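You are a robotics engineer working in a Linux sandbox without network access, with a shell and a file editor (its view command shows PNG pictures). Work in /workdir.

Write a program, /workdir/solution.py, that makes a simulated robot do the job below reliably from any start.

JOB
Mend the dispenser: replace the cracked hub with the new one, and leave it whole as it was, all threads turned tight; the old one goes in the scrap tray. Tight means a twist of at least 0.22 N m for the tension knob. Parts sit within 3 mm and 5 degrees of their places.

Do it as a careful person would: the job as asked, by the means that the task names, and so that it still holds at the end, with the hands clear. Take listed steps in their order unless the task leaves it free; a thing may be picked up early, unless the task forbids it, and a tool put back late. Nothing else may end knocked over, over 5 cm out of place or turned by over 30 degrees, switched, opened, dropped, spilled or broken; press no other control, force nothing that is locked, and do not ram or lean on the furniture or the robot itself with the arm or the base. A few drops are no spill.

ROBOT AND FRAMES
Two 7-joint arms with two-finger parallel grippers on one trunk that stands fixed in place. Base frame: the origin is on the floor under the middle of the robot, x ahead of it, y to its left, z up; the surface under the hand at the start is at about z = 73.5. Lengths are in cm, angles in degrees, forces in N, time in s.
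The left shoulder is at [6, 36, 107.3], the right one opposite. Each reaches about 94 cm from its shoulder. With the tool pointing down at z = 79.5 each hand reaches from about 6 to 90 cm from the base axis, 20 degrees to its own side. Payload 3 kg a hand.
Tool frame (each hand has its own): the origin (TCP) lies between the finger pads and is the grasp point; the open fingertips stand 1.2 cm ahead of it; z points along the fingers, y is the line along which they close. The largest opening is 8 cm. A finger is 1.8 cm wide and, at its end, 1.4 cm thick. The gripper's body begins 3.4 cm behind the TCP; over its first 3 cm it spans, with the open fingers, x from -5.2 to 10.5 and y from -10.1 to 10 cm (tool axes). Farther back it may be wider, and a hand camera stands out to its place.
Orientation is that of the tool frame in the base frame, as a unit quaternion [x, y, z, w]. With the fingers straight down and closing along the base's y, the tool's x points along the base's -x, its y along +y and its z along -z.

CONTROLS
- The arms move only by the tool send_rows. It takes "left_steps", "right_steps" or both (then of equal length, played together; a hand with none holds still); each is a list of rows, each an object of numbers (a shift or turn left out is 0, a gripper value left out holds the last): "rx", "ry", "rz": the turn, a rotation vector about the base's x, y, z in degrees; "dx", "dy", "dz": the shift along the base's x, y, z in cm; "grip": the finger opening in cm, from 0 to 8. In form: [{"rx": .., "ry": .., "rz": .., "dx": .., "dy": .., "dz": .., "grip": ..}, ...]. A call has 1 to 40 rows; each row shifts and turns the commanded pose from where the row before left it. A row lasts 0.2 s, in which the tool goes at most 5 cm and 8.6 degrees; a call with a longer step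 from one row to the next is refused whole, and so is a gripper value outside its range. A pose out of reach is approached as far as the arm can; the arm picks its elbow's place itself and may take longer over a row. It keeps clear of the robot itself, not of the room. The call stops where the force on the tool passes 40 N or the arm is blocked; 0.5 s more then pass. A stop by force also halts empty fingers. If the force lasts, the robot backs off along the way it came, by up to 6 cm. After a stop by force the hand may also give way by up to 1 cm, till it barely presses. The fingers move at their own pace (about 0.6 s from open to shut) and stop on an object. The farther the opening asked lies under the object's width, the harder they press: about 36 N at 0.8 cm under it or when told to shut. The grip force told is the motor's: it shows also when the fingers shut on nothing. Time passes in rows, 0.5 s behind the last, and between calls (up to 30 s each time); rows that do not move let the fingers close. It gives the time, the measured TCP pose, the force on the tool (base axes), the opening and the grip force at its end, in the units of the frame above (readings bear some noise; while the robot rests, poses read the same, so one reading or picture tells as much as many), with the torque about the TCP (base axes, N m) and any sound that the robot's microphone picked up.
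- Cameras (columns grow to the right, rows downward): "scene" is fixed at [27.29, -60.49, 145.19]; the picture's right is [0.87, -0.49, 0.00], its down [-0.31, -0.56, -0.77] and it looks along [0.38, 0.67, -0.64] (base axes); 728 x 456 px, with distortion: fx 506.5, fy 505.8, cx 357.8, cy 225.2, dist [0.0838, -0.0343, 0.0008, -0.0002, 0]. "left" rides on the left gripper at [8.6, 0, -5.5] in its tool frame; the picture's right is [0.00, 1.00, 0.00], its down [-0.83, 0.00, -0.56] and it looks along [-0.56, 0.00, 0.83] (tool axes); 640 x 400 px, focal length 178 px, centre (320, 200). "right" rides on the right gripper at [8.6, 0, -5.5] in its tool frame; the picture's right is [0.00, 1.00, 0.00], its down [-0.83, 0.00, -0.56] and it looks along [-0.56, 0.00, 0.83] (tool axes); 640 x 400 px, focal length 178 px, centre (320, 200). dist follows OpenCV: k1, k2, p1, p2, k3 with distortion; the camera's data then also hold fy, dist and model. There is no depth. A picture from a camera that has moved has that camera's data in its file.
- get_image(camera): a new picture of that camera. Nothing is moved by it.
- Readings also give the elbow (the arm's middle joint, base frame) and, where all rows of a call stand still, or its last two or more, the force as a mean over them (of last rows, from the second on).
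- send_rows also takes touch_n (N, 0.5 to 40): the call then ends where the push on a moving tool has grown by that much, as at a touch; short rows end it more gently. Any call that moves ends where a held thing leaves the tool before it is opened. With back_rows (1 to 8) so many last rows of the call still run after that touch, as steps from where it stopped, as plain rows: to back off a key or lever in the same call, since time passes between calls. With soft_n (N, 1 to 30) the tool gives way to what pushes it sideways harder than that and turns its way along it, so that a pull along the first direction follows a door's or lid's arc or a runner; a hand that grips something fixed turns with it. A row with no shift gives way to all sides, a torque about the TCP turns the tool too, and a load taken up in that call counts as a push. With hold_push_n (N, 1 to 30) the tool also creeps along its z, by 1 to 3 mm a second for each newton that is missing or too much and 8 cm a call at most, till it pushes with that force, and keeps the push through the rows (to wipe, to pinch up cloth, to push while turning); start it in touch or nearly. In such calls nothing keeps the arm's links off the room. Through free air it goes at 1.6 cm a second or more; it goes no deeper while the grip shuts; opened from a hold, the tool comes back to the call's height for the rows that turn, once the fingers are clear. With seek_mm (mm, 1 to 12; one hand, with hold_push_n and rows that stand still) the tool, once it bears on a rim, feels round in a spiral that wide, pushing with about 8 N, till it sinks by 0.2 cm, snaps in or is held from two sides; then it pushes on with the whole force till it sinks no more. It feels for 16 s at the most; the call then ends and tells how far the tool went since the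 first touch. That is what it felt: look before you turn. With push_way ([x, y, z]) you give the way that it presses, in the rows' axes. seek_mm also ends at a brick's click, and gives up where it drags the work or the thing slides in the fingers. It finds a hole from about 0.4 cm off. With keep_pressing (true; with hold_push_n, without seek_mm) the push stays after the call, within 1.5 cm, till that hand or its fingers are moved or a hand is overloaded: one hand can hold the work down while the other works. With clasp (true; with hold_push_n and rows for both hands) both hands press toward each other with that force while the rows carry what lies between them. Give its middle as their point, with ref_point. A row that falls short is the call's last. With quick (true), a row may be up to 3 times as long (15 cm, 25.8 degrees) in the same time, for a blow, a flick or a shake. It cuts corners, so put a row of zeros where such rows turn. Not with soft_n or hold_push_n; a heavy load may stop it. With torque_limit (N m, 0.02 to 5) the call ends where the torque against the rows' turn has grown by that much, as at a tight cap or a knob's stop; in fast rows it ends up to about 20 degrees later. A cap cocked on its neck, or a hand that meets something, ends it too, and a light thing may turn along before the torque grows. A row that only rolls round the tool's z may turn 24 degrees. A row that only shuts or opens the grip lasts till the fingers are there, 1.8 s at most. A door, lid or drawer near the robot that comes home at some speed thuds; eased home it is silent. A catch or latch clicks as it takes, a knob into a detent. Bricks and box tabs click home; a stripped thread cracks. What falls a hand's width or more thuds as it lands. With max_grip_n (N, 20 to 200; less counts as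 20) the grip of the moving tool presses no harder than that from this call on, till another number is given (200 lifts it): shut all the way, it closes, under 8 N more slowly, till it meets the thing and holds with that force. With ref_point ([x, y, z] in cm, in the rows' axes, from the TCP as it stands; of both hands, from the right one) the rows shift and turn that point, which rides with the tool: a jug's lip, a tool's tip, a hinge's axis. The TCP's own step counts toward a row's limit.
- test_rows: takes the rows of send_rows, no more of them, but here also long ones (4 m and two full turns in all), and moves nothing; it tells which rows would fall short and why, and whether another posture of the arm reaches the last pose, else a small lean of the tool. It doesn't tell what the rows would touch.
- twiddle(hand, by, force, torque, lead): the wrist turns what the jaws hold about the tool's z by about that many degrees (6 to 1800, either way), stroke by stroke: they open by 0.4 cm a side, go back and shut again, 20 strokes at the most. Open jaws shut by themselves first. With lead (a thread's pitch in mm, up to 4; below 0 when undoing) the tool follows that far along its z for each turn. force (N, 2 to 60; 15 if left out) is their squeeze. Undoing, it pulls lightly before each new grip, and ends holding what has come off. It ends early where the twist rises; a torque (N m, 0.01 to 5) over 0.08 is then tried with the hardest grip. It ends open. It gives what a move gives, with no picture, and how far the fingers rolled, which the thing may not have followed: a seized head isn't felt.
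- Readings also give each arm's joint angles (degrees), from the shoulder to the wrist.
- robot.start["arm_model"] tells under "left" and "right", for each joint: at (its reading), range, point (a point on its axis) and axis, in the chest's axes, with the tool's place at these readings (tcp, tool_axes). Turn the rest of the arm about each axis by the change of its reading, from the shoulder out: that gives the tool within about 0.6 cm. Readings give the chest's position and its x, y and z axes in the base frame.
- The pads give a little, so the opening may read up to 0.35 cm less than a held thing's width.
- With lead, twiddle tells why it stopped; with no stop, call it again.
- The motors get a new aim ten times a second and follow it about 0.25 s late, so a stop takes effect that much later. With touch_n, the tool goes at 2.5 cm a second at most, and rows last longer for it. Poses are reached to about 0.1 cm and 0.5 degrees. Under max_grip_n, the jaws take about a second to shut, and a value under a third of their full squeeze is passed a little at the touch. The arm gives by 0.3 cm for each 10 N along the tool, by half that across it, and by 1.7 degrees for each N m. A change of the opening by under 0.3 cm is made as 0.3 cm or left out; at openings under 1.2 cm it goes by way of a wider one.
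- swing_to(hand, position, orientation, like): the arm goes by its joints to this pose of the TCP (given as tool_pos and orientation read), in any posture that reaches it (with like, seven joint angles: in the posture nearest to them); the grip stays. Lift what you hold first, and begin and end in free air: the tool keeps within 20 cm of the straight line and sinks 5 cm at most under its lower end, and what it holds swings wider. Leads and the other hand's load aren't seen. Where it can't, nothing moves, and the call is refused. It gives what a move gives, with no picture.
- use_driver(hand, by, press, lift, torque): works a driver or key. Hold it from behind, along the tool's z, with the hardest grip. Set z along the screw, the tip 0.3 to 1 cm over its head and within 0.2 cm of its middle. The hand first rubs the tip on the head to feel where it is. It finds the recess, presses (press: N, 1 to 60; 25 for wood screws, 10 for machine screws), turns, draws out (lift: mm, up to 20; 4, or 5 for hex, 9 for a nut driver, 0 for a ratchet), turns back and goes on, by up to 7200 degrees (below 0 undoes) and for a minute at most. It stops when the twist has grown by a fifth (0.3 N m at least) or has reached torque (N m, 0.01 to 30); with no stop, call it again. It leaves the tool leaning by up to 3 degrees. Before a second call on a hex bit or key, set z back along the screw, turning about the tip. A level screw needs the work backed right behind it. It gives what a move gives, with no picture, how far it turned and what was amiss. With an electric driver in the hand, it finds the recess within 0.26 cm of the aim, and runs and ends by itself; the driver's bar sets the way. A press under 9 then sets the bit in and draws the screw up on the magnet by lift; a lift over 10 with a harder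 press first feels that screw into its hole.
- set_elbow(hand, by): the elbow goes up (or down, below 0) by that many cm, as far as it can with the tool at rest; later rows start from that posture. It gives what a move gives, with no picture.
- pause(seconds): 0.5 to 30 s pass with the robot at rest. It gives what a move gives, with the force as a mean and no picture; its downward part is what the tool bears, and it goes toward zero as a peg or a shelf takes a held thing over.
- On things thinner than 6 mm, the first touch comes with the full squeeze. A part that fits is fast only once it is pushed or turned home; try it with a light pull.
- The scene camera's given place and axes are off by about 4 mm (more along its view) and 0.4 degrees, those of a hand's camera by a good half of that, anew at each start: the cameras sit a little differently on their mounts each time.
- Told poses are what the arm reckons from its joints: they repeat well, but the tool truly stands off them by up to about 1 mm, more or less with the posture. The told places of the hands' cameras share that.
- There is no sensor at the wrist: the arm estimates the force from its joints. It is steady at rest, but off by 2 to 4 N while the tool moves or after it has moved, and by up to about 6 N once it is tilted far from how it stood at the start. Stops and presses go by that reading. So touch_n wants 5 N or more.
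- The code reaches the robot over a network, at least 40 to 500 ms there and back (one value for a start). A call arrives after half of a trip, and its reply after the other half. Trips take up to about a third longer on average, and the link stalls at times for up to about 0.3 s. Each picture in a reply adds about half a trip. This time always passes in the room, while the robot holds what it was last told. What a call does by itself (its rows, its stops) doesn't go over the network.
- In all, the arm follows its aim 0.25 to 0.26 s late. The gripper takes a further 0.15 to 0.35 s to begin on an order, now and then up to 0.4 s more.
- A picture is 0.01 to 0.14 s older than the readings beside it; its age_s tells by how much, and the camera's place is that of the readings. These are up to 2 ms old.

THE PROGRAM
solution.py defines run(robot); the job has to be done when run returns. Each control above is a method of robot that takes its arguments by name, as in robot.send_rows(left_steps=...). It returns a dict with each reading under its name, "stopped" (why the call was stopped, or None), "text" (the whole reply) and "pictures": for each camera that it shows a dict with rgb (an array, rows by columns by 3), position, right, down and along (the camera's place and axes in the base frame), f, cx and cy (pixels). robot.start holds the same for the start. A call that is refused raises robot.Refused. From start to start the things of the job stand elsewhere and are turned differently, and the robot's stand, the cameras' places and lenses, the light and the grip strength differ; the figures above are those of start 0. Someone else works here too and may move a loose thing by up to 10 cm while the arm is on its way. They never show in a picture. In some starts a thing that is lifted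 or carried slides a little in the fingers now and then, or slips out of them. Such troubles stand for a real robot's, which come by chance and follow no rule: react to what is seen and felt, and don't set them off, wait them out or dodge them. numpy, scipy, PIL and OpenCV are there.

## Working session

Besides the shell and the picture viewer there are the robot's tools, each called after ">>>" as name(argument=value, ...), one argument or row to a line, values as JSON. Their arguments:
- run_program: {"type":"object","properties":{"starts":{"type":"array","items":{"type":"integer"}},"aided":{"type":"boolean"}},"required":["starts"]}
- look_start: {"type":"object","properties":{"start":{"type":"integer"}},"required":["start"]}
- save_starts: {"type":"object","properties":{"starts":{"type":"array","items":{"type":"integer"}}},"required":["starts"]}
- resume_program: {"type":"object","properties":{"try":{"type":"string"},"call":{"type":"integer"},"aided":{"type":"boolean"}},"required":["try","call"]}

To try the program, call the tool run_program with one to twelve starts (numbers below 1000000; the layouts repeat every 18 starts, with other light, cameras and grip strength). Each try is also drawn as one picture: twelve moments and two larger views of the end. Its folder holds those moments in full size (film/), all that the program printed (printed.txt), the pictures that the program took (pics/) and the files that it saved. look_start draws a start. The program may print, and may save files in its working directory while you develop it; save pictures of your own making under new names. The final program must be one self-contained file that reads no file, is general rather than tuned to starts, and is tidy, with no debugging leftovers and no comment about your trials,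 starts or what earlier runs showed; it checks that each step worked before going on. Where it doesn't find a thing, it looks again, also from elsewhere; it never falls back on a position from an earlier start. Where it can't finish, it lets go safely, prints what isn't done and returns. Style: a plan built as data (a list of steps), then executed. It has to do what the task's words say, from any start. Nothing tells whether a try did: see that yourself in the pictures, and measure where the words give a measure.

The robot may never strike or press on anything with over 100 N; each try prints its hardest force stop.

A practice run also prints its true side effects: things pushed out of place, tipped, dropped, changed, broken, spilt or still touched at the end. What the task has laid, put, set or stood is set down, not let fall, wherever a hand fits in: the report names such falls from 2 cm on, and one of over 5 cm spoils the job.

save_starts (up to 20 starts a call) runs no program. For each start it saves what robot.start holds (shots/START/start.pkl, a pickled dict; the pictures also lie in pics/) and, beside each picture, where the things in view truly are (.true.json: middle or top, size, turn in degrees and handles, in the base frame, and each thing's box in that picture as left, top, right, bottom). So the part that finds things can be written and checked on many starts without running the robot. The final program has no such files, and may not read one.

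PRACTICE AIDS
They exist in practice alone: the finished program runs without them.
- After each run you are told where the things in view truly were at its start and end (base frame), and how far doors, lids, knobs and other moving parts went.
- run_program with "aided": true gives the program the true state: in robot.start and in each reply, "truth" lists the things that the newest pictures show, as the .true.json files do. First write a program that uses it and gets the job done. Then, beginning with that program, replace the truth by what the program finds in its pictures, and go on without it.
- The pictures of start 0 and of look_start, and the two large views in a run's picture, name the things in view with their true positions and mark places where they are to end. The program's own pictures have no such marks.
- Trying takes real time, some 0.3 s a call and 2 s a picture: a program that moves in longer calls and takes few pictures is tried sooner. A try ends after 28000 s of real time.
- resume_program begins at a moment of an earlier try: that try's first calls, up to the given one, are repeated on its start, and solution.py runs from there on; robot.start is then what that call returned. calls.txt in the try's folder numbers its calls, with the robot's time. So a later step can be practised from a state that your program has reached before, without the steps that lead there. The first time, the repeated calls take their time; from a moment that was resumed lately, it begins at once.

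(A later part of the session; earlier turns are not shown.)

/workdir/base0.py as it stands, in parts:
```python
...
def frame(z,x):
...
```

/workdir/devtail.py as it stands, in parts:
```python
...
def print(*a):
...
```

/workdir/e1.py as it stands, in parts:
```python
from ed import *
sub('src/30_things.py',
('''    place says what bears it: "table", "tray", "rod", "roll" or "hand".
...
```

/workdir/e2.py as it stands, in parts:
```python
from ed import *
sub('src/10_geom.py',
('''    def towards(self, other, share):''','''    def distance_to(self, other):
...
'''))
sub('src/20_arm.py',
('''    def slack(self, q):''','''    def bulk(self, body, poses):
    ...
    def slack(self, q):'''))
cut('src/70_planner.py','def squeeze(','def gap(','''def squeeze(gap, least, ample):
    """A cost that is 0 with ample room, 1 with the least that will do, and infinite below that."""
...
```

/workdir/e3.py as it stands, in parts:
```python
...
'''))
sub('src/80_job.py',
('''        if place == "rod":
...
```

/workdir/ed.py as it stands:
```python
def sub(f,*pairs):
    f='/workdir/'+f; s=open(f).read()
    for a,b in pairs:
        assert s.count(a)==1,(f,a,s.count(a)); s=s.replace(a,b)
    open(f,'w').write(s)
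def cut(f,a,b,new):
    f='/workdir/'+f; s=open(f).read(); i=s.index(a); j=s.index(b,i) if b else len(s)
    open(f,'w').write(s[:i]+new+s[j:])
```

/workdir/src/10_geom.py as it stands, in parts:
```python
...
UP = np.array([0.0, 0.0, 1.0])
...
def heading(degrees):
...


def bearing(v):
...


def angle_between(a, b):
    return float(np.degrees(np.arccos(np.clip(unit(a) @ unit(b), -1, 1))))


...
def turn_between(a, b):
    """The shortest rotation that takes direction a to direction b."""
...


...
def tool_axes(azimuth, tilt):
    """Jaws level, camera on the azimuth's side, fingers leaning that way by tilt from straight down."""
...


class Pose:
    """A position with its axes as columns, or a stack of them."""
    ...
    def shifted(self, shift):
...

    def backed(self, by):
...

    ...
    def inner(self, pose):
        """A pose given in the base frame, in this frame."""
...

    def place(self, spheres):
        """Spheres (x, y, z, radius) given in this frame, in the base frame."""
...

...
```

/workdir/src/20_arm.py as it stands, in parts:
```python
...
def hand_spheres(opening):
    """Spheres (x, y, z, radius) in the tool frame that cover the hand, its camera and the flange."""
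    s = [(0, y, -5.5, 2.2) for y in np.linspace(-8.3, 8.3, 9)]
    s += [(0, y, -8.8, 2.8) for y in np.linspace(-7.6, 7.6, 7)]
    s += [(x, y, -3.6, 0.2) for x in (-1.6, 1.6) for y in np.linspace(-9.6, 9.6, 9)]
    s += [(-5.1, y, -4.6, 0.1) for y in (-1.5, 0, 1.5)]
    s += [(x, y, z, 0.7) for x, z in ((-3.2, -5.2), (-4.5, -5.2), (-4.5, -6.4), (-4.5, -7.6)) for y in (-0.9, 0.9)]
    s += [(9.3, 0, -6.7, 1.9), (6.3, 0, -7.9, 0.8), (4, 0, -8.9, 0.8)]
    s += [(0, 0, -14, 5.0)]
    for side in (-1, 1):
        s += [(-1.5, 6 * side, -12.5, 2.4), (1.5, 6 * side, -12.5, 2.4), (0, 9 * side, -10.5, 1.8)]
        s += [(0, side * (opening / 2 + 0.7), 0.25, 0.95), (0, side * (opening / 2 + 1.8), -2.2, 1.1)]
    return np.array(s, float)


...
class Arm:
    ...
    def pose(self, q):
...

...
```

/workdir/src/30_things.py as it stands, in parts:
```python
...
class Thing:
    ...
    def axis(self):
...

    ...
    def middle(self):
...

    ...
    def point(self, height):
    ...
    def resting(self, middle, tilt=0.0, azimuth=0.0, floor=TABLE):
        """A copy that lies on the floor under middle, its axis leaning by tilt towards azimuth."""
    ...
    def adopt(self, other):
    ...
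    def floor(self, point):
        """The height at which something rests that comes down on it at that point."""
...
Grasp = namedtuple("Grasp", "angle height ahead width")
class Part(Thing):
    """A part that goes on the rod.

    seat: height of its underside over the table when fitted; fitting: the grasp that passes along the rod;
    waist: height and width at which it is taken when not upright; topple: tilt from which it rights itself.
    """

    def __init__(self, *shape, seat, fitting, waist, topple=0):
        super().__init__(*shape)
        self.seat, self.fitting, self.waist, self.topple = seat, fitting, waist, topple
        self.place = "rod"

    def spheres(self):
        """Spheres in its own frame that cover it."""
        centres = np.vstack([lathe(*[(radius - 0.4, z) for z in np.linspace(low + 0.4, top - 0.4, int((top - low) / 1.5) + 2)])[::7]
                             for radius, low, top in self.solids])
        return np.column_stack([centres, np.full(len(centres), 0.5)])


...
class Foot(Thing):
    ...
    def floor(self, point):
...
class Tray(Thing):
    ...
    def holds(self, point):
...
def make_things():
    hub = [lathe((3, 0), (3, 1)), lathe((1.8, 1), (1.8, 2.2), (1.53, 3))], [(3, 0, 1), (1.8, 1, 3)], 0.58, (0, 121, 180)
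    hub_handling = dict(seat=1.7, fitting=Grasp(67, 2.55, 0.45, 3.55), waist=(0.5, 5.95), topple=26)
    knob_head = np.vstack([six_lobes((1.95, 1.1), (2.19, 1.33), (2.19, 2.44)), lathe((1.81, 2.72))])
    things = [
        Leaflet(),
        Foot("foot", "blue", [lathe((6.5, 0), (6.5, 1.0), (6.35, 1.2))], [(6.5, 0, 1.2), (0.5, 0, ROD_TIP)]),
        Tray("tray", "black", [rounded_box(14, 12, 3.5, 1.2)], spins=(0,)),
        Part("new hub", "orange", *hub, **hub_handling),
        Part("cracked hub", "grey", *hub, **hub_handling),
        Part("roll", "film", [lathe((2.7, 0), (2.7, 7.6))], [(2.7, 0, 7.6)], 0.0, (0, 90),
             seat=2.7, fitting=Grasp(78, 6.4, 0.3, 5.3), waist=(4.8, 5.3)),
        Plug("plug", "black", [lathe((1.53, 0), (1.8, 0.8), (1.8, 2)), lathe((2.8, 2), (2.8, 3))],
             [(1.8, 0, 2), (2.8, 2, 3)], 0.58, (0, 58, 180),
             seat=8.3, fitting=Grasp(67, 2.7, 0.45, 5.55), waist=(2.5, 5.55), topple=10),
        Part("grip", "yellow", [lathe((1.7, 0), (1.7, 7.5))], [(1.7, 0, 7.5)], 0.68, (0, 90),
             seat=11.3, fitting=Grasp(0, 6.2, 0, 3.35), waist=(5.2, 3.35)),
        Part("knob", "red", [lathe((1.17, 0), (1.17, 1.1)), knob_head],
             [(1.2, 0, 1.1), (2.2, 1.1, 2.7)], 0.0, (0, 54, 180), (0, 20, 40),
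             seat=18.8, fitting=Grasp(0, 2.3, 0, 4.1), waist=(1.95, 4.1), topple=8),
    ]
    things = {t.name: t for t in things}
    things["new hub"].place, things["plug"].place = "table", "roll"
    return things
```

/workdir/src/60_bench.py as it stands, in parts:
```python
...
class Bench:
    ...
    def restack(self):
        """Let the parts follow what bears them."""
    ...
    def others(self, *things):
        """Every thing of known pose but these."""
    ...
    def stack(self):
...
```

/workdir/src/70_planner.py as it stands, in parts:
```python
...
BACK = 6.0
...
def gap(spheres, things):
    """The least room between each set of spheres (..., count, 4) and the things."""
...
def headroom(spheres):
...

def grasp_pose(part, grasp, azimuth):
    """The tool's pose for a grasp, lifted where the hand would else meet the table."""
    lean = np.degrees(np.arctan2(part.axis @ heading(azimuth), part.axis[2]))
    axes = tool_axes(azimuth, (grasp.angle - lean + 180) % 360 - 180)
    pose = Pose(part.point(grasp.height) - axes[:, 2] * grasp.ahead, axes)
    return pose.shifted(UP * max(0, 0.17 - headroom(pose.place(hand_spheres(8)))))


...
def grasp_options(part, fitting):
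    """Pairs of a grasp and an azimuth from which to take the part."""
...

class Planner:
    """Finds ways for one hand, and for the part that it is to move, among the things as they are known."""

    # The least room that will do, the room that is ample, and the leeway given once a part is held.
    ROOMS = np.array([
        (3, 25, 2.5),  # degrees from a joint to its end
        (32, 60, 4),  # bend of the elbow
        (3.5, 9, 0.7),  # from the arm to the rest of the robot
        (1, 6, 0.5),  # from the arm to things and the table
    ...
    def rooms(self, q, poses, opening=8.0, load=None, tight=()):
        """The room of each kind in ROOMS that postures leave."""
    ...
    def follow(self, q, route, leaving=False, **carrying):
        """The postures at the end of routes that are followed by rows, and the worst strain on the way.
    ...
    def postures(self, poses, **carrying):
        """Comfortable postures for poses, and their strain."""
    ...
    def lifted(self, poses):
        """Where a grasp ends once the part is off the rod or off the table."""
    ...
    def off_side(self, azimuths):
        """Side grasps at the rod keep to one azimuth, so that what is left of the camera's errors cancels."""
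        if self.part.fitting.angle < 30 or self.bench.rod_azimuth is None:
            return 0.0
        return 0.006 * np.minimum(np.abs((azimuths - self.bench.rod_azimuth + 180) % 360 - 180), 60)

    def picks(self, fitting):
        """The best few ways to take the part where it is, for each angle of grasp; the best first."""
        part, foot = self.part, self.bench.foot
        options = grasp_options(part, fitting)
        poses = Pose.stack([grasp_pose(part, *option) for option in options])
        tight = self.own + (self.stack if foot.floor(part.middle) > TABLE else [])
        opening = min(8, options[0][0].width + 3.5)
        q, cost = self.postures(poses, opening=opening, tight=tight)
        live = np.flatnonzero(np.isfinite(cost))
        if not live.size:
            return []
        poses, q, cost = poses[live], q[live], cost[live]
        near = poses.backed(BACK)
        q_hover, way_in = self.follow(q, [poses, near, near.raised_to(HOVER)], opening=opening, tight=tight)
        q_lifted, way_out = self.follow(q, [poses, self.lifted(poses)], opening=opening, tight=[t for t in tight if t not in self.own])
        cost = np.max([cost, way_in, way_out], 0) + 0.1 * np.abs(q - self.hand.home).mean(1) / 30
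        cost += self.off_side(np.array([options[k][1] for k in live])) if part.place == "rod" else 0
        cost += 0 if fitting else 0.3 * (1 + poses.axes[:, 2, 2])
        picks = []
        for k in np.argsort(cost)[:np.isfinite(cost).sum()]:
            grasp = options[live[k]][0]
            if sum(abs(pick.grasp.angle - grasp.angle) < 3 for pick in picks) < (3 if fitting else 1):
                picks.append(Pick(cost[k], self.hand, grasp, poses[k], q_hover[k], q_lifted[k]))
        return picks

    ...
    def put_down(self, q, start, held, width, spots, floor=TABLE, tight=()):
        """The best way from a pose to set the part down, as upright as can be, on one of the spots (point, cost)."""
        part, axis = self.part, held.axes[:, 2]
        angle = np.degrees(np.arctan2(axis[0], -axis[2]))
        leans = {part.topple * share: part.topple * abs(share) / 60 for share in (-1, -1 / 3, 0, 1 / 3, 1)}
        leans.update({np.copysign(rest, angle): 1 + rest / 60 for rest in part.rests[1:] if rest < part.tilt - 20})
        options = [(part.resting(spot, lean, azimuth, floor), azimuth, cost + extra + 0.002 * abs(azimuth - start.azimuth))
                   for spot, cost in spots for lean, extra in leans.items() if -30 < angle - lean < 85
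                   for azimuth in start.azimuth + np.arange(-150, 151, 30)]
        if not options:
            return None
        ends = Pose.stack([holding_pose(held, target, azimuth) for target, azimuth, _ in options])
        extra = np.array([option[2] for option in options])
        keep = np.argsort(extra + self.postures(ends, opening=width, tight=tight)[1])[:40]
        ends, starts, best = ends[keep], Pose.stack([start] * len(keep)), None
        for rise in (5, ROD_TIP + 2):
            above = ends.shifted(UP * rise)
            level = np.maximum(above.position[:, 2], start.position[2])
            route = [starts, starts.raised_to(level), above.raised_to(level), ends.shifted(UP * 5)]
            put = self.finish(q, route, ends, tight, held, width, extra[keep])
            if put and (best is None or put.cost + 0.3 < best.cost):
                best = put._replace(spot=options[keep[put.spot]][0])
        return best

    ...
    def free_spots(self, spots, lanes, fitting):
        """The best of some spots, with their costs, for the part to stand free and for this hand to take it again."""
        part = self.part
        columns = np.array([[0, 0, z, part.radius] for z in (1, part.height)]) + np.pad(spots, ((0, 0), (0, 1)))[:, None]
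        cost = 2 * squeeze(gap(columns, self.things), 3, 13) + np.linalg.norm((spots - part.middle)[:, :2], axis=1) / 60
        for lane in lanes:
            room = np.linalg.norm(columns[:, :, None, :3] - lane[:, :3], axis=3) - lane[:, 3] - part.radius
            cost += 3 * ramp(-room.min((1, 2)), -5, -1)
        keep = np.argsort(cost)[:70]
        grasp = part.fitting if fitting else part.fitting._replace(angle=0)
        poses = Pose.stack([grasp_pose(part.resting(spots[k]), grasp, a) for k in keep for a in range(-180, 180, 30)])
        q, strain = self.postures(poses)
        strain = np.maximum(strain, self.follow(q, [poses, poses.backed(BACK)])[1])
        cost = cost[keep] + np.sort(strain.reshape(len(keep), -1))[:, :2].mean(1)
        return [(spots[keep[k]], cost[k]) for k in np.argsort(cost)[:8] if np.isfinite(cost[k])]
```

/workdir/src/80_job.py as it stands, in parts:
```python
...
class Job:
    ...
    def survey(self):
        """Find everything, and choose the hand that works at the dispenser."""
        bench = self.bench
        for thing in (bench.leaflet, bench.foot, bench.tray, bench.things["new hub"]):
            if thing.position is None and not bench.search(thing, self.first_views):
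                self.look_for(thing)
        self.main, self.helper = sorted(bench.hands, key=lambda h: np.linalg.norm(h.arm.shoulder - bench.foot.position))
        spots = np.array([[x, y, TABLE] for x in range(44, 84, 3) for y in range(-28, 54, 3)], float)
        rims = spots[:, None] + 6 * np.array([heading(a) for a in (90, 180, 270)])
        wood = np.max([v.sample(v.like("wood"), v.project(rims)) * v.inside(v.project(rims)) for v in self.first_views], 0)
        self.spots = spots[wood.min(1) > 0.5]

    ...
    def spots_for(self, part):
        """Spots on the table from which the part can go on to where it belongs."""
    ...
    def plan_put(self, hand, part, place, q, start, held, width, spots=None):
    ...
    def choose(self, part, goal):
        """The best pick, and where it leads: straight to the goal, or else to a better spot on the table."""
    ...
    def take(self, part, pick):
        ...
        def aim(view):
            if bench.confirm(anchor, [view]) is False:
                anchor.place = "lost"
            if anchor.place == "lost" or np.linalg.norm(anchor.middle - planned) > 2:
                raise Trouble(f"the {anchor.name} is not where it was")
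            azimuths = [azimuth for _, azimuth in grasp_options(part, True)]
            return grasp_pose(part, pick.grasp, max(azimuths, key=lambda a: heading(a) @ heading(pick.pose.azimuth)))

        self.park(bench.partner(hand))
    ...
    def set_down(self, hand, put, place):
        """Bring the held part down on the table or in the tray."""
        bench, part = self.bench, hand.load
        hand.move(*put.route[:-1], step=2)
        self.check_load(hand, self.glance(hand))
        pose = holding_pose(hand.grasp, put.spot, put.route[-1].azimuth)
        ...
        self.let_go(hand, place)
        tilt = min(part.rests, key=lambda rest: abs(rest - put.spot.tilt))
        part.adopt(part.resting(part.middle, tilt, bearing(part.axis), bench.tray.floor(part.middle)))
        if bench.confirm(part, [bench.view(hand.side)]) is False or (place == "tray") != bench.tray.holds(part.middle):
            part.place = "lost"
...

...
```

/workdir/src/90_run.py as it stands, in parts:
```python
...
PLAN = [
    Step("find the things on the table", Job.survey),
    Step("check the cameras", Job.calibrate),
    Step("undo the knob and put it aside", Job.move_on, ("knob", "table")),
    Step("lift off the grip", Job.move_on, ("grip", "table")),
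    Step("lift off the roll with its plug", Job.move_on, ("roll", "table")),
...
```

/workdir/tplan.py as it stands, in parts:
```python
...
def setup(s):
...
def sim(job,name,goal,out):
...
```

```bash
cd /workdir; cat dev.py; cat > t18.py <<'EOF'
from tplan import *
job,b=setup(13); out=[]
for t in b.things.values(): print(t.name,t.position.round(1),round(bearing(t.axes[:,0])))
for step in PLAN[2:6]: sim(job,*step.arguments,out)
print(out)
for t in b.things.values(): print(t.name,t.position.round(1))
hub=b.things['new hub']
for h in b.hands:
    pl=Planner(b,h,hub)
    for f in (True,False):
        opts=grasp_options(hub,f); poses=Pose.stack([grasp_pose(hub,*o) for o in opts]); q,c=pl.postures(poses,opening=7.05,tight=pl.own)
        R=pl.rooms(q,poses,opening=7.05,tight=pl.own)
        print(h.side,f,len(pl.picks(f)),np.isfinite(c).sum())
        m=(R-pl.least[:,None]).min(0)
        for k in np.argsort(-m)[:4]: print('   ',round(opts[k][0].angle),opts[k][1],R[:,k].round(2),c[k].round(2))
EOF
python3 t18.py
```

```text
import pickle,json,time,glob,sys
exec(''.join(open(f).read() for f in sorted(glob.glob('/workdir/src/[1-9]*.py'))))
from t3 import load
def views_of(st):
    S=[]
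    for h in('left','right'):
        a=Arm(st['arm_model'][h],np.array(st['chest position']),st['chest axes']); q=st[h+'_joint angles']
        S+= [a.body(q)[0],a.pose(q)[0].place(hand_spheres(8))]
    return [View(p,c,np.vstack(S)) for c,p in st['pictures'].items()]
def draw(view,things,others=()):
    im=np.ascontiguousarray(view.rgb[...,::-1].astype(np.uint8))
    for t in things:
        if t is None: continue
        P,uv,n,_=view.outline(t,200 if t.radius>6 else 60)
        for u in uv[view.inside(uv)]: im[int(round(u[1])),int(round(u[0]))]=(255,0,255)
    return im
leaflet [95.  -3.7 73.5] -2
foot [66.7 -2.1 73.5] 0
tray [ 70.8 -26.7  73.5] 89
new hub [ 86.6 -11.   73.5] 0
cracked hub [66.7 -2.1 75.2] 0
roll [66.7 -2.1 76.2] 0
plug [66.7 -2.1 81.8] 0
grip [66.7 -2.1 84.8] 0
knob [66.7 -2.1 92.3] 0
['kno>tab r 0.1+0.4', 'gri>tab r 0.1+0.5', 'rol>tab r 0.1+0.6', 'cra>tra r 0.1+0.4 t26']
leaflet [95.  -3.7 73.5]
foot [66.7 -2.1 73.5]
tray [ 70.8 -26.7  73.5]
new hub [ 86.6 -11.   73.5]
cracked hub [ 70.8 -26.7  73.5]
roll [ 47.  -28.   73.5]
plug [ 47.  -28.   79.1]
grip [53.  23.  73.5]
knob [ 47.  -10.   73.5]
left True 0 0
    67 0 [ 0.   56.46 28.69 14.94  0.37  0.17 99.  ] inf
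    67 -15 [ 0.   39.06 28.01  3.49  1.11  0.17 99.  ] inf
    67 -75 [ 7.38 28.92 27.32  1.56  1.42  0.17 99.  ] inf
    67 -30 [ 3.28 39.67 27.54 -3.74  2.2   0.17 99.  ] inf
left False 0 0
    -24 -105 [ 9.27 41.26 28.17  0.98  1.71  0.99 99.  ] inf
    -12 60 [25.61 45.42 28.37  0.67  1.2   0.99 99.  ] inf
    -12 -105 [12.13 36.71 27.9   0.3   1.57  0.99 99.  ] inf
    0 60 [21.61 35.96 27.85  0.16  1.7   0.99 99.  ] inf
right True 0 0
    67 60 [24.39 57.03 28.7   1.65  0.51  0.17 99.  ] inf
    67 75 [13.93 38.06 27.98  3.38  0.47  0.17 99.  ] inf
    67 0 [27.39 58.38 28.72  3.59  0.37  0.17 99.  ] inf
    67 30 [23.07 56.13 28.68  1.57  0.16  0.17 99.  ] inf
right False 3 11
    42 60 [24.88 52.91 28.62  8.16  2.91  1.   99.  ] 0.18
    42 45 [21.11 58.31 28.72  5.21  3.85  1.   99.  ] 0.06
    42 0 [26.87 60.06 28.73  2.6   3.78  1.   99.  ] 0.47
    30 60 [11.62 45.68 28.37  6.46  2.7   0.99 99.  ] 0.8
```

View /workdir/runs/014_start13/film.png

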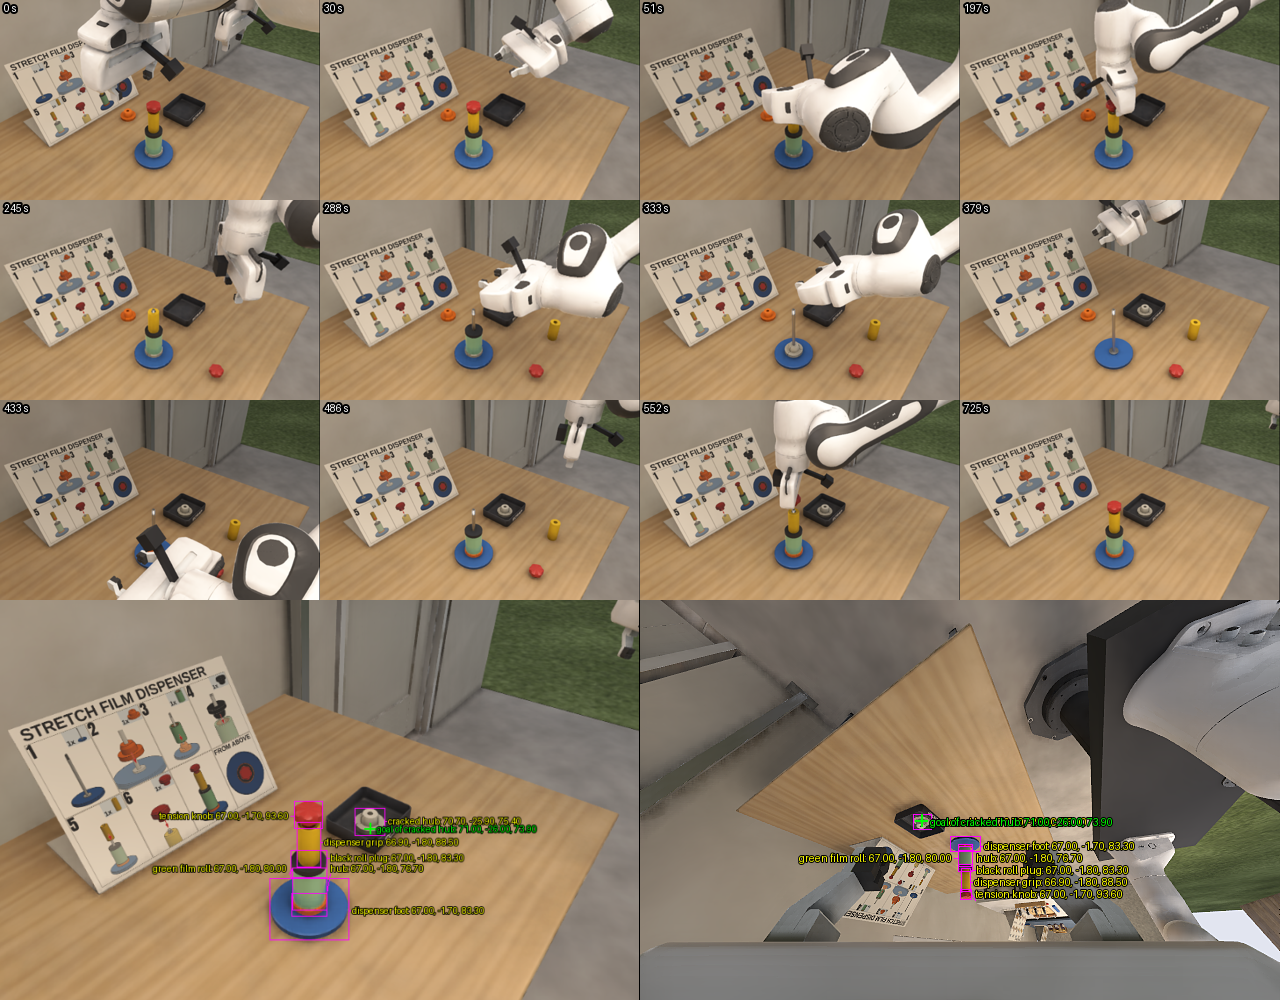

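```bash
cd /workdir; cat > t18.py <<'EOF'
from tplan import *
job,b=setup(13); out=[]
for step in PLAN[2:6]: sim(job,*step.arguments,out)
hub=b.things['new hub']
sp=job.spots_for(hub); print([(s[:2],round(c,2)) for s,c in sp], job.lanes.keys())
h=job.main; pl=Planner(b,h,hub)
for pick in pl.picks(False):
    print(pick.cost,pick.grasp,pick.pose.azimuth,pick.q_lifted.round())
    held=pick.pose.inner(hub.pose)
    f=pl.follow
    def g(q,route,*a,**k):
        r=f(q,route,*a,**k); print('    follow',len(route),np.isfinite(r[1]).sum(),len(r[1])); return r
    pl.follow=g
    print(pl.put_down(pick.q_lifted,pl.lifted(pick.pose),held,pick.grasp.width,sp))
    pl.follow=f
EOF
python3 t18.py
```

```text
[] dict_keys(['rod', 'new hub', 'knob', 'grip', 'roll'])
0.401244787588333 Grasp(angle=np.float64(29.999999976277223), height=2.55, ahead=0.2, width=3.55) 0.0 [   8.   66.   14.   63.  -43.   28. -135.]
None
0.41676103262918357 Grasp(angle=np.float64(41.99999982196596), height=2.55, ahead=0.2, width=3.55) 59.99999999999999 [18. 67. -5. 59. 62. 37. 91.]
None
1.0879706576430104 Grasp(angle=np.float64(-23.999999821965957), height=2.55, ahead=0.2, width=3.55) -119.99999999999999 [ 11.  71.   8.  48.  14.  45. -56.]
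None
```

```bash
cd /workdir; python3 - <<'EOF'
from ed import *
sub('src/70_planner.py',("""        keep = np.argsort(cost)[:70]
        grasp = part.fitting if fitting else part.fitting._replace(angle=0)
        poses = Pose.stack([grasp_pose(part.resting(spots[k]), grasp, a) for k in keep for a in range(-180, 180, 30)])
        q, strain = self.postures(poses)
        strain = np.maximum(strain, self.follow(q, [poses, poses.backed(BACK)])[1])
        cost = cost[keep] + np.sort(strain.reshape(len(keep), -1))[:, :2].mean(1)
        return [(spots[keep[k]], cost[k]) for k in np.argsort(cost)[:8] if np.isfinite(cost[k])]
""","""        grasp, found = part.fitting if fitting else part.fitting._replace(angle=0), []
        order = np.argsort(cost)[:np.isfinite(cost).sum()]
        while len(order) and (len(found) < 8 or found[0][1] > cost[order[0]] + 0.3):
            batch, order = order[:50], order[50:]
            poses = Pose.stack([grasp_pose(part.resting(spots[k]), grasp, a) for k in batch for a in range(-180, 180, 30)])
            q, strain = self.postures(poses)
            strain = np.maximum(strain, self.follow(q, [poses, poses.backed(BACK)])[1])
            total = cost[batch] + np.sort(strain.reshape(len(batch), -1))[:, :2].mean(1)
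            found = sorted(found + [f for f in zip(spots[batch], total) if np.isfinite(f[1])], key=lambda f: f[1])
        return found[:8]
"""))
sub('src/80_job.py',("for y in range(-28, 54, 3)]","for y in range(-40, 54, 3)]"))
EOF
cat > tmc.py <<'EOF'
# Monte Carlo: moved or toppled parts at the refit stage
from tplan import *
import copy,os
def state(job):
    b=job.bench
    return {n:(t.position.copy(),t.axes.copy(),t.place) for n,t in b.things.items()},dict(job.lanes),Counter(job.detours)
def restore(job,s):
    for n,(p,a,pl) in s[0].items(): t=job.bench.things[n]; t.position,t.axes,t.place=p.copy(),a.copy(),pl
    job.lanes=dict(s[1]); job.detours=Counter()
def scatter(b,part,rng,centre,reach,tilt,clear):
    for k in range(200):
        p=centre+heading(rng.uniform(0,360))*reach*np.sqrt(rng.uniform(0.05,1))
        c=part.resting(p,tilt,rng.uniform(-180,180))
        S=c.pose.place(c.spheres())
        oth=[o for o in b.others(part) if not (o is b.plug and b.plug.place=='roll' and part is b.roll)]
        if gap(S,oth)>clear and not b.tray.holds(c.middle-UP*0) and 38<p[0]: part.adopt(c); part.place='table'; b.restack(); return True
    return False
def cases(s,seed,only=None):
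    job,b=setup(s); stages={}; out=[]
    for step in PLAN[2:]:
        stages[step.arguments]=state(job); 
        if not sim(job,*step.arguments,out): print(s,'BASE',out)
    for i,(name,goal,kind) in enumerate([('new hub','rod',0),('roll','rod',0),('grip','rod',0),('knob','rod',0),('new hub','rod',121),('new hub','rod',180),('roll','rod',90),('plug','rod',58),('plug','rod',180),('plug','rod',0),('grip','rod',90),('knob','rod',54),('knob','rod',180),('cracked hub','tray',0),('cracked hub','tray',121),('cracked hub','tray',180)]):
        if only is not None and i not in only: continue
        rng=np.random.default_rng([s,seed,i])
        restore(job,stages[(name,goal)]); part=b.things[name]
        home=stages[('roll','rod')][0]['roll'][0] if name=='plug' else b.tray.position if name=='cracked hub' else part.position
        moved=kind==0 and name not in('plug','cracked hub')
        centre=home if moved else home+(b.foot.position-home)*rng.uniform(0,1)
        if not scatter(b,part,rng,centre,10 if moved else 12,kind,2.0 if moved else 0.3): continue
        yield job,b,i,name,goal,kind
if __name__=='__main__':
  for s in eval(sys.argv[1]):
    for job,b,i,name,goal,kind in cases(s,int(sys.argv[2]),eval(sys.argv[3]) if len(sys.argv)>3 else None):
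        part=b.things[name]; t0=time.time(); out=[]; S=part.pose.place(part.spheres())
        near=min(b.others(part),key=lambda o:gap(S,[o])); d=f'{s} c{i} {name} t{kind} at {part.middle[:2].round(0)} az {bearing(part.axis):.0f} near {near.name} {gap(S,[near]):.1f}'
        ok=sim(job,name,goal,out)
        print('OK  ' if ok else 'FAIL',d,' | '.join(out),'%.0fs'%(time.time()-t0),flush=True)
EOF
export OMP_NUM_THREADS=1 OPENBLAS_NUM_THREADS=1; (python3 tmc.py "range(0,18,2)" 0 > v/mc0a.txt 2>&1 &) ; timeout 570 python3 tmc.py "range(1,18,2)" 0 > v/mc0b.txt 2>&1; cat v/mc0?.txt | cut -c1-4 | sort | uniq -c
```

```text
    116 FAIL
    169 OK  
```

```bash
cd /workdir; cat v/mc0?.txt | awk '{print $3,$1}' | sort -V | uniq -c | paste - - | head -20; grep -h FAIL v/mc0?.txt | sort -k3,3V | sed -e 's/   FAIL no way was found to move the/NOWAY/' | cut -c6-150 | awk 'NR%2==1' | head -64
```

```text
     18 c0 OK	     18 c1 OK
     18 c2 OK	     18 c3 OK
     18 c4 FAIL	     18 c5 FAIL
      4 c6 FAIL	     14 c6 OK
      3 c7 FAIL	     15 c7 OK
     18 c8 FAIL	     18 c9 OK
      8 c10 FAIL	     10 c10 OK
      7 c11 FAIL	     11 c11 OK
     18 c12 FAIL	      2 c13 FAIL
     16 c13 OK	     18 c14 FAIL
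      3 c15 FAIL	     15 c15 OK
0 c4 new hub t121 at [58. 14.] az -14 near foot 2.8 NOWAY new hub 0s
10 c4 new hub t121 at [57. -1.] az 34 near foot 1.3 NOWAY new hub 0s
12 c4 new hub t121 at [77.  9.] az -111 near foot 4.2 NOWAY new hub 0s
14 c4 new hub t121 at [62.  7.] az -123 near tray 4.4 NOWAY new hub 1s
16 c4 new hub t121 at [76. 20.] az -156 near foot 2.0 NOWAY new hub 1s
2 c4 new hub t121 at [66. -2.] az 172 near foot 0.8 NOWAY new hub 0s
4 c4 new hub t121 at [57.  5.] az 93 near tray 1.0 NOWAY new hub 1s
6 c4 new hub t121 at [64. 16.] az 88 near foot 0.5 NOWAY new hub 0s
8 c4 new hub t121 at [77. 12.] az -26 near foot 2.1 NOWAY new hub 0s
0 c5 new hub t180 at [72. 20.] az 179 near foot 0.8 new>tab l 0.4+3.5 t121 | NOWAY new hub 3s
10 c5 new hub t180 at [ 71. -15.] az -169 near leaflet 5.6 new>tab l 0.2+4.0 t121 | NOWAY new hub 5s
12 c5 new hub t180 at [67. 18.] az -8 near foot 1.2 new>tab l 0.2+3.3 t121 | NOWAY new hub 5s
14 c5 new hub t180 at [69. 17.] az -92 near foot 4.5 new>tab l 0.2+3.6 t121 | NOWAY new hub 5s
16 c5 new hub t180 at [76. 18.] az -177 near foot 2.3 NOWAY new hub 1s
2 c5 new hub t180 at [86. -2.] az -101 near leaflet 0.4 NOWAY new hub 1s
4 c5 new hub t180 at [66.  3.] az 161 near tray 0.5 new>tab l 0.5+4.5 t121 | NOWAY new hub 4s
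6 c5 new hub t180 at [80. 14.] az 115 near foot 0.8 NOWAY new hub 0s
8 c5 new hub t180 at [80. -1.] az 125 near tray 5.6 new>tab l 0.2+3.8 t121 | NOWAY new hub 6s
0 c6 roll t90 at [76. 27.] az -31 near leaflet 1.5 NOWAY roll 0s
11 c6 roll t90 at [89. 37.] az -124 near leaflet 10.1 NOWAY roll 0s
12 c7 plug t58 at [74.  7.] az -81 near foot 0.9 NOWAY plug 0s
2 c7 plug t58 at [59. 16.] az 38 near foot 1.9 NOWAY plug 0s
1 c8 plug t180 at [71. 35.] az -49 near foot 6.3 NOWAY plug 1s
11 c8 plug t180 at [83. 41.] az -74 near leaflet 16.6 NOWAY plug 1s
13 c8 plug t180 at [ 62. -16.] az -101 near tray 1.6 NOWAY plug 0s
15 c8 plug t180 at [61. 24.] az -144 near foot 1.0 NOWAY plug 0s
17 c8 plug t180 at [49. 12.] az -35 near foot 1.8 NOWAY plug 0s
3 c8 plug t180 at [83. 31.] az 80 near foot 0.7 NOWAY plug 0s
5 c8 plug t180 at [46. 27.] az -86 near knob 8.4 NOWAY plug 1s
7 c8 plug t180 at [58. 41.] az 144 near grip 14.1 NOWAY plug 1s
9 c8 plug t180 at [60. 32.] az 113 near foot 5.1 NOWAY plug 0s
10 c10 grip t90 at [59. -2.] az 26 near foot 0.5 NOWAY grip 0s
15 c10 grip t90 at [61. 14.] az 112 near foot 2.6 NOWAY grip 0s
7 c10 grip t90 at [51. 12.] az 46 near knob 2.1 NOWAY grip 0s
9 c10 grip t90 at [56. 20.] az 19 near foot 3.3 NOWAY grip 0s
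11 c11 knob t54 at [59. 13.] az -29 near foot 1.4 NOWAY knob 1s
16 c11 knob t54 at [67. 35.] az -122 near foot 1.0 NOWAY knob 1s
7 c11 knob t54 at [54. 10.] az -92 near foot 2.4 NOWAY knob 0s
0 c12 knob t180 at [58. 20.] az 60 near foot 5.2 NOWAY knob 1s
10 c12 knob t180 at [70.  6.] az 15 near foot 1.3 NOWAY knob 0s
12 c12 knob t180 at [55. 21.] az 71 near foot 6.6 NOWAY knob 1s
14 c12 knob t180 at [55. 35.] az -66 near foot 8.7 NOWAY knob 1s
16 c12 knob t180 at [53. 35.] az 169 near foot 8.2 NOWAY knob 1s
2 c12 knob t180 at [60. 16.] az -129 near foot 1.2 NOWAY knob 0s
4 c12 knob t180 at [51. 35.] az 106 near foot 10.2 NOWAY knob 1s
6 c12 knob t180 at [64. 12.] az 16 near foot 2.5 NOWAY knob 1s
8 c12 knob t180 at [54. 16.] az -151 near foot 5.8 NOWAY knob 1s
1 c13 cracked hub t0 at [75. 14.] az 0 near foot 0.4 NOWAY cracked hub 1s
0 c14 cracked hub t121 at [ 74. -13.] az -2 near tray 5.8 NOWAY cracked hub 1s
10 c14 cracked hub t121 at [72.  5.] az -118 near foot 2.8 NOWAY cracked hub 0s
12 c14 cracked hub t121 at [72. -5.] az 143 near tray 0.6 NOWAY cracked hub 1s
14 c14 cracked hub t121 at [76.  6.] az -36 near tray 2.2 NOWAY cracked hub 0s
16 c14 cracked hub t121 at [63. 15.] az 157 near foot 2.6 NOWAY cracked hub 0s
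2 c14 cracked hub t121 at [68. -5.] az 98 near new hub 4.3 NOWAY cracked hub 1s
4 c14 cracked hub t121 at [57.  4.] az -152 near tray 0.7 NOWAY cracked hub 0s
6 c14 cracked hub t121 at [70.  2.] az -100 near new hub 1.1 NOWAY cracked hub 1s
8 c14 cracked hub t121 at [67. -4.] az -86 near tray 2.5 NOWAY cracked hub 2s
14 c15 cracked hub t180 at [82. 22.] az -93 near leaflet 1.1 cra>tab l 1.2+4.1 t121 | NOWAY cracked hub 5s
6 c15 cracked hub t180 at [83. 20.] az -171 near foot 1.6 NOWAY cracked hub 1s
```

```bash
cd /workdir; python3 - <<'EOF'
from ed import *
sub('src/20_arm.py',("""        s += [(0, side * (opening / 2 + 0.7), 0.25, 0.95), (0, side * (opening / 2 + 1.8), -2.2, 1.1)]
""","""        s += [(x, side * (opening / 2 + 0.7), 0.5, 0.7) for x in (-0.3, 0.3)] + [(0, side * (opening / 2 + 1.8), -2.2, 1.1)]
"""))
sub('src/30_things.py',("""    waist: height and width at which it is taken when not upright; topple: tilt from which it rights itself.
    \"\"\"

    def __init__(self, *shape, seat, fitting, waist, topple=0):
        super().__init__(*shape)
        self.seat, self.fitting, self.waist, self.topple = seat, fitting, waist, topple
        self.place = "rod"
""","""    waists: heights and widths at which it is taken when not upright; leans: tilts, besides its rests,
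    at which it may be let go, as it then tips to the nearest rest.
    \"\"\"

    def __init__(self, *shape, seat, fitting, waists, leans=()):
        super().__init__(*shape)
        self.seat, self.fitting, self.waists, self.leans = seat, fitting, waists, self.rests + leans
        self.place = "rod"

    def nearest_rest(self, tilt):
        return min(self.rests, key=lambda rest: abs(rest - tilt))
"""),
("""waist=(0.5, 5.95), topple=26)""","""waists=[(0.5, 5.95), (1.9, 3.55)], leans=(9, 26, 45, 105))"""),
("waist=(4.8, 5.3)),","waists=[(height, 5.3) for height in (1.3, 4.8, 6.3)]),"),
("waist=(2.5, 5.55), topple=10),","waists=[(1.2, 3.55), (2.5, 5.55)], leans=(10, 22, 76, 95)),"),
("waist=(5.2, 3.35)),","waists=[(height, 3.35) for height in (1.1, 4.8, 6.4)]),"),
("(0, 54, 180), (0, 20, 40),","(0, 54, 90, 180), (0, 20, 40),"),
("waist=(1.95, 4.1), topple=8),","waists=[(1.75, 4.1)], leans=(8, 18, 102)),"))
sub('src/10_geom.py',("""def angle_between(a, b):""","""def wrapped(degrees):
    return (degrees + 180) % 360 - 180


def angle_between(a, b):"""))
cut('src/70_planner.py','def grasp_pose','class Planner','''def lean_towards(thing, azimuth):
    return np.degrees(np.arctan2(thing.axis @ heading(azimuth), thing.axis[2]))


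def grasp_pose(part, grasp, azimuth):
    """The tool's pose for a grasp, lifted where the hand would else meet the table."""
    axes = tool_axes(azimuth, grasp.angle - lean_towards(part, azimuth))
    pose = Pose(part.point(grasp.height) - axes[:, 2] * grasp.ahead, axes)
    return pose.shifted(UP * max(0, 0.17 - headroom(pose.place(hand_spheres(8)))))


def grasp_angle(held):
    """The angle between the fingers and the axis of a part that is held at a pose in the tool frame."""
    return np.degrees(np.arctan2(held.axes[0, 2], -held.axes[2, 2]))


def holding_pose(held, target, azimuth):
    """The tool's pose that brings a part, held at a pose in the tool frame, to the target."""
    axes = tool_axes(azimuth, grasp_angle(held) - lean_towards(target, azimuth))
    axes = turn_between(axes @ held.axes[:, 2], target.axis) @ axes
    return Pose(target.position - axes @ held.position, axes)


def grasp_azimuths(part):
    """The azimuths at which level jaws close square to the part's axis."""
    return bearing(part.axis) + np.array([0, 180]) if 10 < part.tilt < 170 else np.arange(-180, 180, 15)


def grasp_options(part, fitting):
    """Pairs of a grasp and an azimuth from which to take the part."""
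    if fitting:
        return [(part.fitting, azimuth) for azimuth in grasp_azimuths(part)]
    waists = [(part.fitting.height, part.fitting.width)] if part.tilt < 10 else part.waists
    options = [(Grasp(wrapped(tilt + lean_towards(part, azimuth)), height, 0.2, width), azimuth)
               for azimuth in grasp_azimuths(part) for tilt in (-34, -18, 0, 18, 34, 46, 56) for height, width in waists]
    return [option for option in options if grasp_pose(part, *option).position[2] < part.point(option[0].height)[2] + 0.9]


''')
sub('src/70_planner.py',("np.abs((azimuths - self.bench.rod_azimuth + 180) % 360 - 180)","np.abs(wrapped(azimuths - self.bench.rod_azimuth))"),
("opening = min(8, options[0][0].width + 3.5)","opening = min(8, max(grasp.width for grasp, _ in options) + 3.5)"),
("""            if sum(abs(pick.grasp.angle - grasp.angle) < 3 for pick in picks) < (3 if fitting else 1):
""","""            if sum(np.allclose(pick.grasp, grasp, atol=0.3) for pick in picks) < (3 if fitting else 1):
"""),
("for each angle of grasp; the best first","for each kind of grasp; the best first"),
("""        part, axis = self.part, held.axes[:, 2]
        angle = np.degrees(np.arctan2(axis[0], -axis[2]))
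        leans = {part.topple * share: part.topple * abs(share) / 60 for share in (-1, -1 / 3, 0, 1 / 3, 1)}
        leans.update({np.copysign(rest, angle): 1 + rest / 60 for rest in part.rests[1:] if rest < part.tilt - 20})
        options = [(part.resting(spot, lean, azimuth, floor), azimuth, cost + extra + 0.002 * abs(azimuth - start.azimuth))
                   for spot, cost in spots for lean, extra in leans.items() if -30 < angle - lean < 85
                   for azimuth in start.azimuth + np.arange(-150, 151, 30)]
""","""        part = self.part
        leans = {side * lean: abs(lean - part.nearest_rest(lean)) / 60 + np.sqrt(part.nearest_rest(lean)) / 3
                 for lean in part.leans for side in (1, -1) if -45 < wrapped(grasp_angle(held) - side * lean) < 85}
        options = [(part.resting(spot, lean, azimuth, floor), azimuth, cost + extra + 0.002 * abs(azimuth - start.azimuth))
                   for spot, cost in spots for lean, extra in leans.items() for azimuth in start.azimuth + np.arange(-150, 151, 30)]
"""))
sub('src/80_job.py',("""            azimuths = [azimuth for _, azimuth in grasp_options(part, True)]
            return grasp_pose(part, pick.grasp, max(azimuths, key=lambda a: heading(a) @ heading(pick.pose.azimuth)))
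""","""            return grasp_pose(part, pick.grasp, min(grasp_azimuths(part), key=lambda a: abs(wrapped(a - pick.pose.azimuth))))
"""),
("""        tilt = min(part.rests, key=lambda rest: abs(rest - put.spot.tilt))
        part.adopt(part.resting(part.middle, tilt, bearing(part.axis), bench.tray.floor(part.middle)))
""","""        part.adopt(part.resting(part.middle, part.nearest_rest(put.spot.tilt), bearing(part.axis), bench.tray.floor(part.middle)))
"""))
EOF
sed -i "s/('cracked hub','tray',180)\]/('cracked hub','tray',180),('knob','rod',90)]/" tmc.py
export OMP_NUM_THREADS=1 OPENBLAS_NUM_THREADS=1; (python3 tmc.py "range(0,18,2)" 0 "range(4,17)" > v/mc0a.txt 2>&1 &) ; timeout 575 python3 tmc.py "range(1,18,2)" 0 "range(4,17)" > v/mc0b.txt 2>&1; cat v/mc0?.txt | cut -c1-4 | sort | uniq -c;  grep -h -v ^OK v/mc0?.txt | sort -k3,3V | sed -e 's/   FAIL no way was found to move the/NOWAY/' | cut -c1-220 | head -50
```

```text
     25 FAIL
    113 OK  
FAIL 2 c4 new hub t121 at [66. -2.] az 172 near foot 0.8 NOWAY new hub 0s
FAIL 6 c4 new hub t121 at [64. 16.] az 88 near foot 0.5 NOWAY new hub 0s
FAIL 7 c4 new hub t121 at [69.  3.] az -145 near foot 1.9 NOWAY new hub 0s
FAIL 8 c4 new hub t121 at [77. 12.] az -26 near foot 2.1 NOWAY new hub 0s
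FAIL 9 c4 new hub t121 at [69. 10.] az -160 near foot 2.0 NOWAY new hub 0s
FAIL 2 c5 new hub t180 at [86. -2.] az -101 near leaflet 0.4 NOWAY new hub 1s
FAIL 6 c5 new hub t180 at [80. 14.] az 115 near foot 0.8 NOWAY new hub 1s
FAIL 0 c6 roll t90 at [76. 27.] az -31 near leaflet 1.5 rol>tab l 0.1+3.5 t90 | rol>tab l 0.1+3.2 t90 | rol>tab l 0.1+3.2 t90 | rol>tab l 0.1+3.2 t90 | rol>tab l 0.1+3.2 t90 | FAIL endless 22s
FAIL 1 c6 roll t90 at [75. 29.] az -59 near foot 2.8 rol>tab l 0.4+3.5 t90 | rol>tab l 0.1+3.2 t90 | rol>tab l 0.1+3.2 t90 | rol>tab l 0.1+3.2 t90 | rol>tab l 0.1+3.2 t90 | FAIL endless 27s
FAIL 2 c7 plug t58 at [59. 16.] az 38 near foot 1.9 NOWAY plug 0s
FAIL 3 c8 plug t180 at [83. 31.] az 80 near foot 0.7 NOWAY plug 0s
FAIL 6 c8 plug t180 at [78. 29.] az 117 near foot 1.7 NOWAY plug 1s
FAIL 8 c10 grip t90 at [77. 14.] az 40 near foot 1.9 NOWAY grip 0s
FAIL 3 c11 knob t54 at [66. 27.] az 140 near foot 0.3 NOWAY knob 0s
FAIL 7 c11 knob t54 at [54. 10.] az -92 near foot 2.4 NOWAY knob 0s
FAIL 8 c11 knob t54 at [59. 21.] az 82 near foot 0.7 NOWAY knob 0s
FAIL 1 c13 cracked hub t0 at [75. 14.] az 0 near foot 0.4 NOWAY cracked hub 1s
FAIL 3 c14 cracked hub t121 at [81. 18.] az 65 near foot 1.9 NOWAY cracked hub 0s
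FAIL 4 c14 cracked hub t121 at [57.  4.] az -152 near tray 0.7 NOWAY cracked hub 0s
FAIL 5 c14 cracked hub t121 at [ 80. -16.] az 0 near tray 0.7 NOWAY cracked hub 0s
FAIL 6 c14 cracked hub t121 at [70.  2.] az -100 near new hub 1.1 NOWAY cracked hub 0s
FAIL 6 c15 cracked hub t180 at [83. 20.] az -171 near foot 1.6 NOWAY cracked hub 1s
FAIL 7 c15 cracked hub t180 at [74. 10.] az -64 near foot 1.3 NOWAY cracked hub 1s
FAIL 1 c16 knob t90 at [67. 29.] az 148 near foot 1.4 NOWAY knob 0s
FAIL 7 c16 knob t90 at [66.  3.] az 49 near foot 1.0 NOWAY knob 0s
```

```bash
cd /workdir; cat v/mc0?.txt | cut -c1-4 | sort | uniq -c; cat > t18.py <<'EOF'
from tmc import *
for job,b,i,name,goal,kind in cases(0,0,[6]):
    out=[]; part=b.things[name]
    pick,place=job.choose(part,goal); pl=Planner(b,pick.hand,part)
    put=job.plan_put(pick.hand,part,place,pick.q_lifted,pl.lifted(pick.pose),pick.pose.inner(part.pose),pick.grasp.width)
    part.adopt(part.resting(put.spot.middle,90,bearing(put.spot.axis))); b.restack()
    print(part.middle,bearing(part.axis))
    sp=job.spots_for(part); print([(s[:2],round(c,2)) for s,c in sp])
    pl=Planner(b,job.main,part)
    for pick in pl.picks(False):
        held=pick.pose.inner(part.pose); f=pl.follow; log=[]
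        def g(q,route,*a,**k):
            r=f(q,route,*a,**k); log.append(int(np.isfinite(r[1]).sum())); return r
        pl.follow=g
        put=pl.put_down(pick.q_lifted,pl.lifted(pick.pose),held,pick.grasp.width,sp); pl.follow=f
        print(round(pick.cost,2),np.round(pick.grasp,1),round(pick.pose.azimuth),pick.q_lifted.round(),log,put and (round(put.cost,2),round(put.spot.tilt)))
EOF
python3 t18.py | head -50
```

```text
     29 FAIL
    132 OK  
[77.  44.  76.2] -30.898103197695377
[(array([77., 44.]), np.float64(0.02)), (array([77., 47.]), np.float64(0.07)), (array([80., 44.]), np.float64(0.08)), (array([80., 47.]), np.float64(0.09)), (array([74., 47.]), np.float64(0.09)), (array([77., 50.]), np.float64(0.12)), (array([83., 47.]), np.float64(0.13)), (array([80., 50.]), np.float64(0.13))]
0.07 [-90.    1.3   0.2   5.3] 149 [ -7.  45.  -1.  91.   1.  44. -39.] [40, 40, 40, 40, 40, 40] (np.float64(3.18), 90)
0.08 [-90.    4.8   0.2   5.3] 149 [ -6.  49.  -1.  83.   1.  48. -37.] [40, 40, 39, 40, 40, 39] (np.float64(3.18), 90)
0.08 [-90.    6.3   0.2   5.3] 149 [ -5.  52.  -0.  78.   0.  50. -36.] [40, 40, 40, 40, 40, 40] (np.float64(3.18), 90)
0.12 [-108.     6.3    0.2    5.3] 149 [ -9.  47.   3.  92.  19.  28. -53.] [40, 40, 40, 40, 40, 40] (np.float64(3.18), 90)
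0.12 [-108.     4.8    0.2    5.3] 149 [-10.  45.   3.  96.  20.  27. -55.] [40, 40, 40, 40, 40, 40] (np.float64(3.18), 90)
0.12 [-108.     1.3    0.2    5.3] 149 [-11.  41.   3. 103.  23.  24. -60.] [40, 40, 39, 40, 40, 39] (np.float64(3.18), 90)
0.2 [-124.     1.3    0.2    5.3] 149 [-26.  43.  20. 106.  49.  12. -91.] [40, 40, 38, 40, 40, 38] (np.float64(3.18), 90)
0.22 [136.    1.3   0.2   5.3] -31 [-15.  41.   7. 103.  92.  25.  54.] [27, 27, 20, 27, 27, 20] (np.float64(3.18), 90)
0.26 [146.    1.3   0.2   5.3] -31 [-21.  42.  11. 104. 105.  31.  38.] [24, 24, 23, 24, 24, 23] (np.float64(3.18), 90)
0.32 [-72.    1.3   0.2   5.3] 149 [ -4.  54.  -2.  73. -10.  69. -31.] [40, 40, 31, 40, 40, 31] (np.float64(3.24), 90)
0.45 [124.    1.3   0.2   5.3] -31 [ -2.  41.  -7. 103.  74.  25.  77.] [28, 28, 20, 21, 21, 20] (np.float64(3.24), 90)
```

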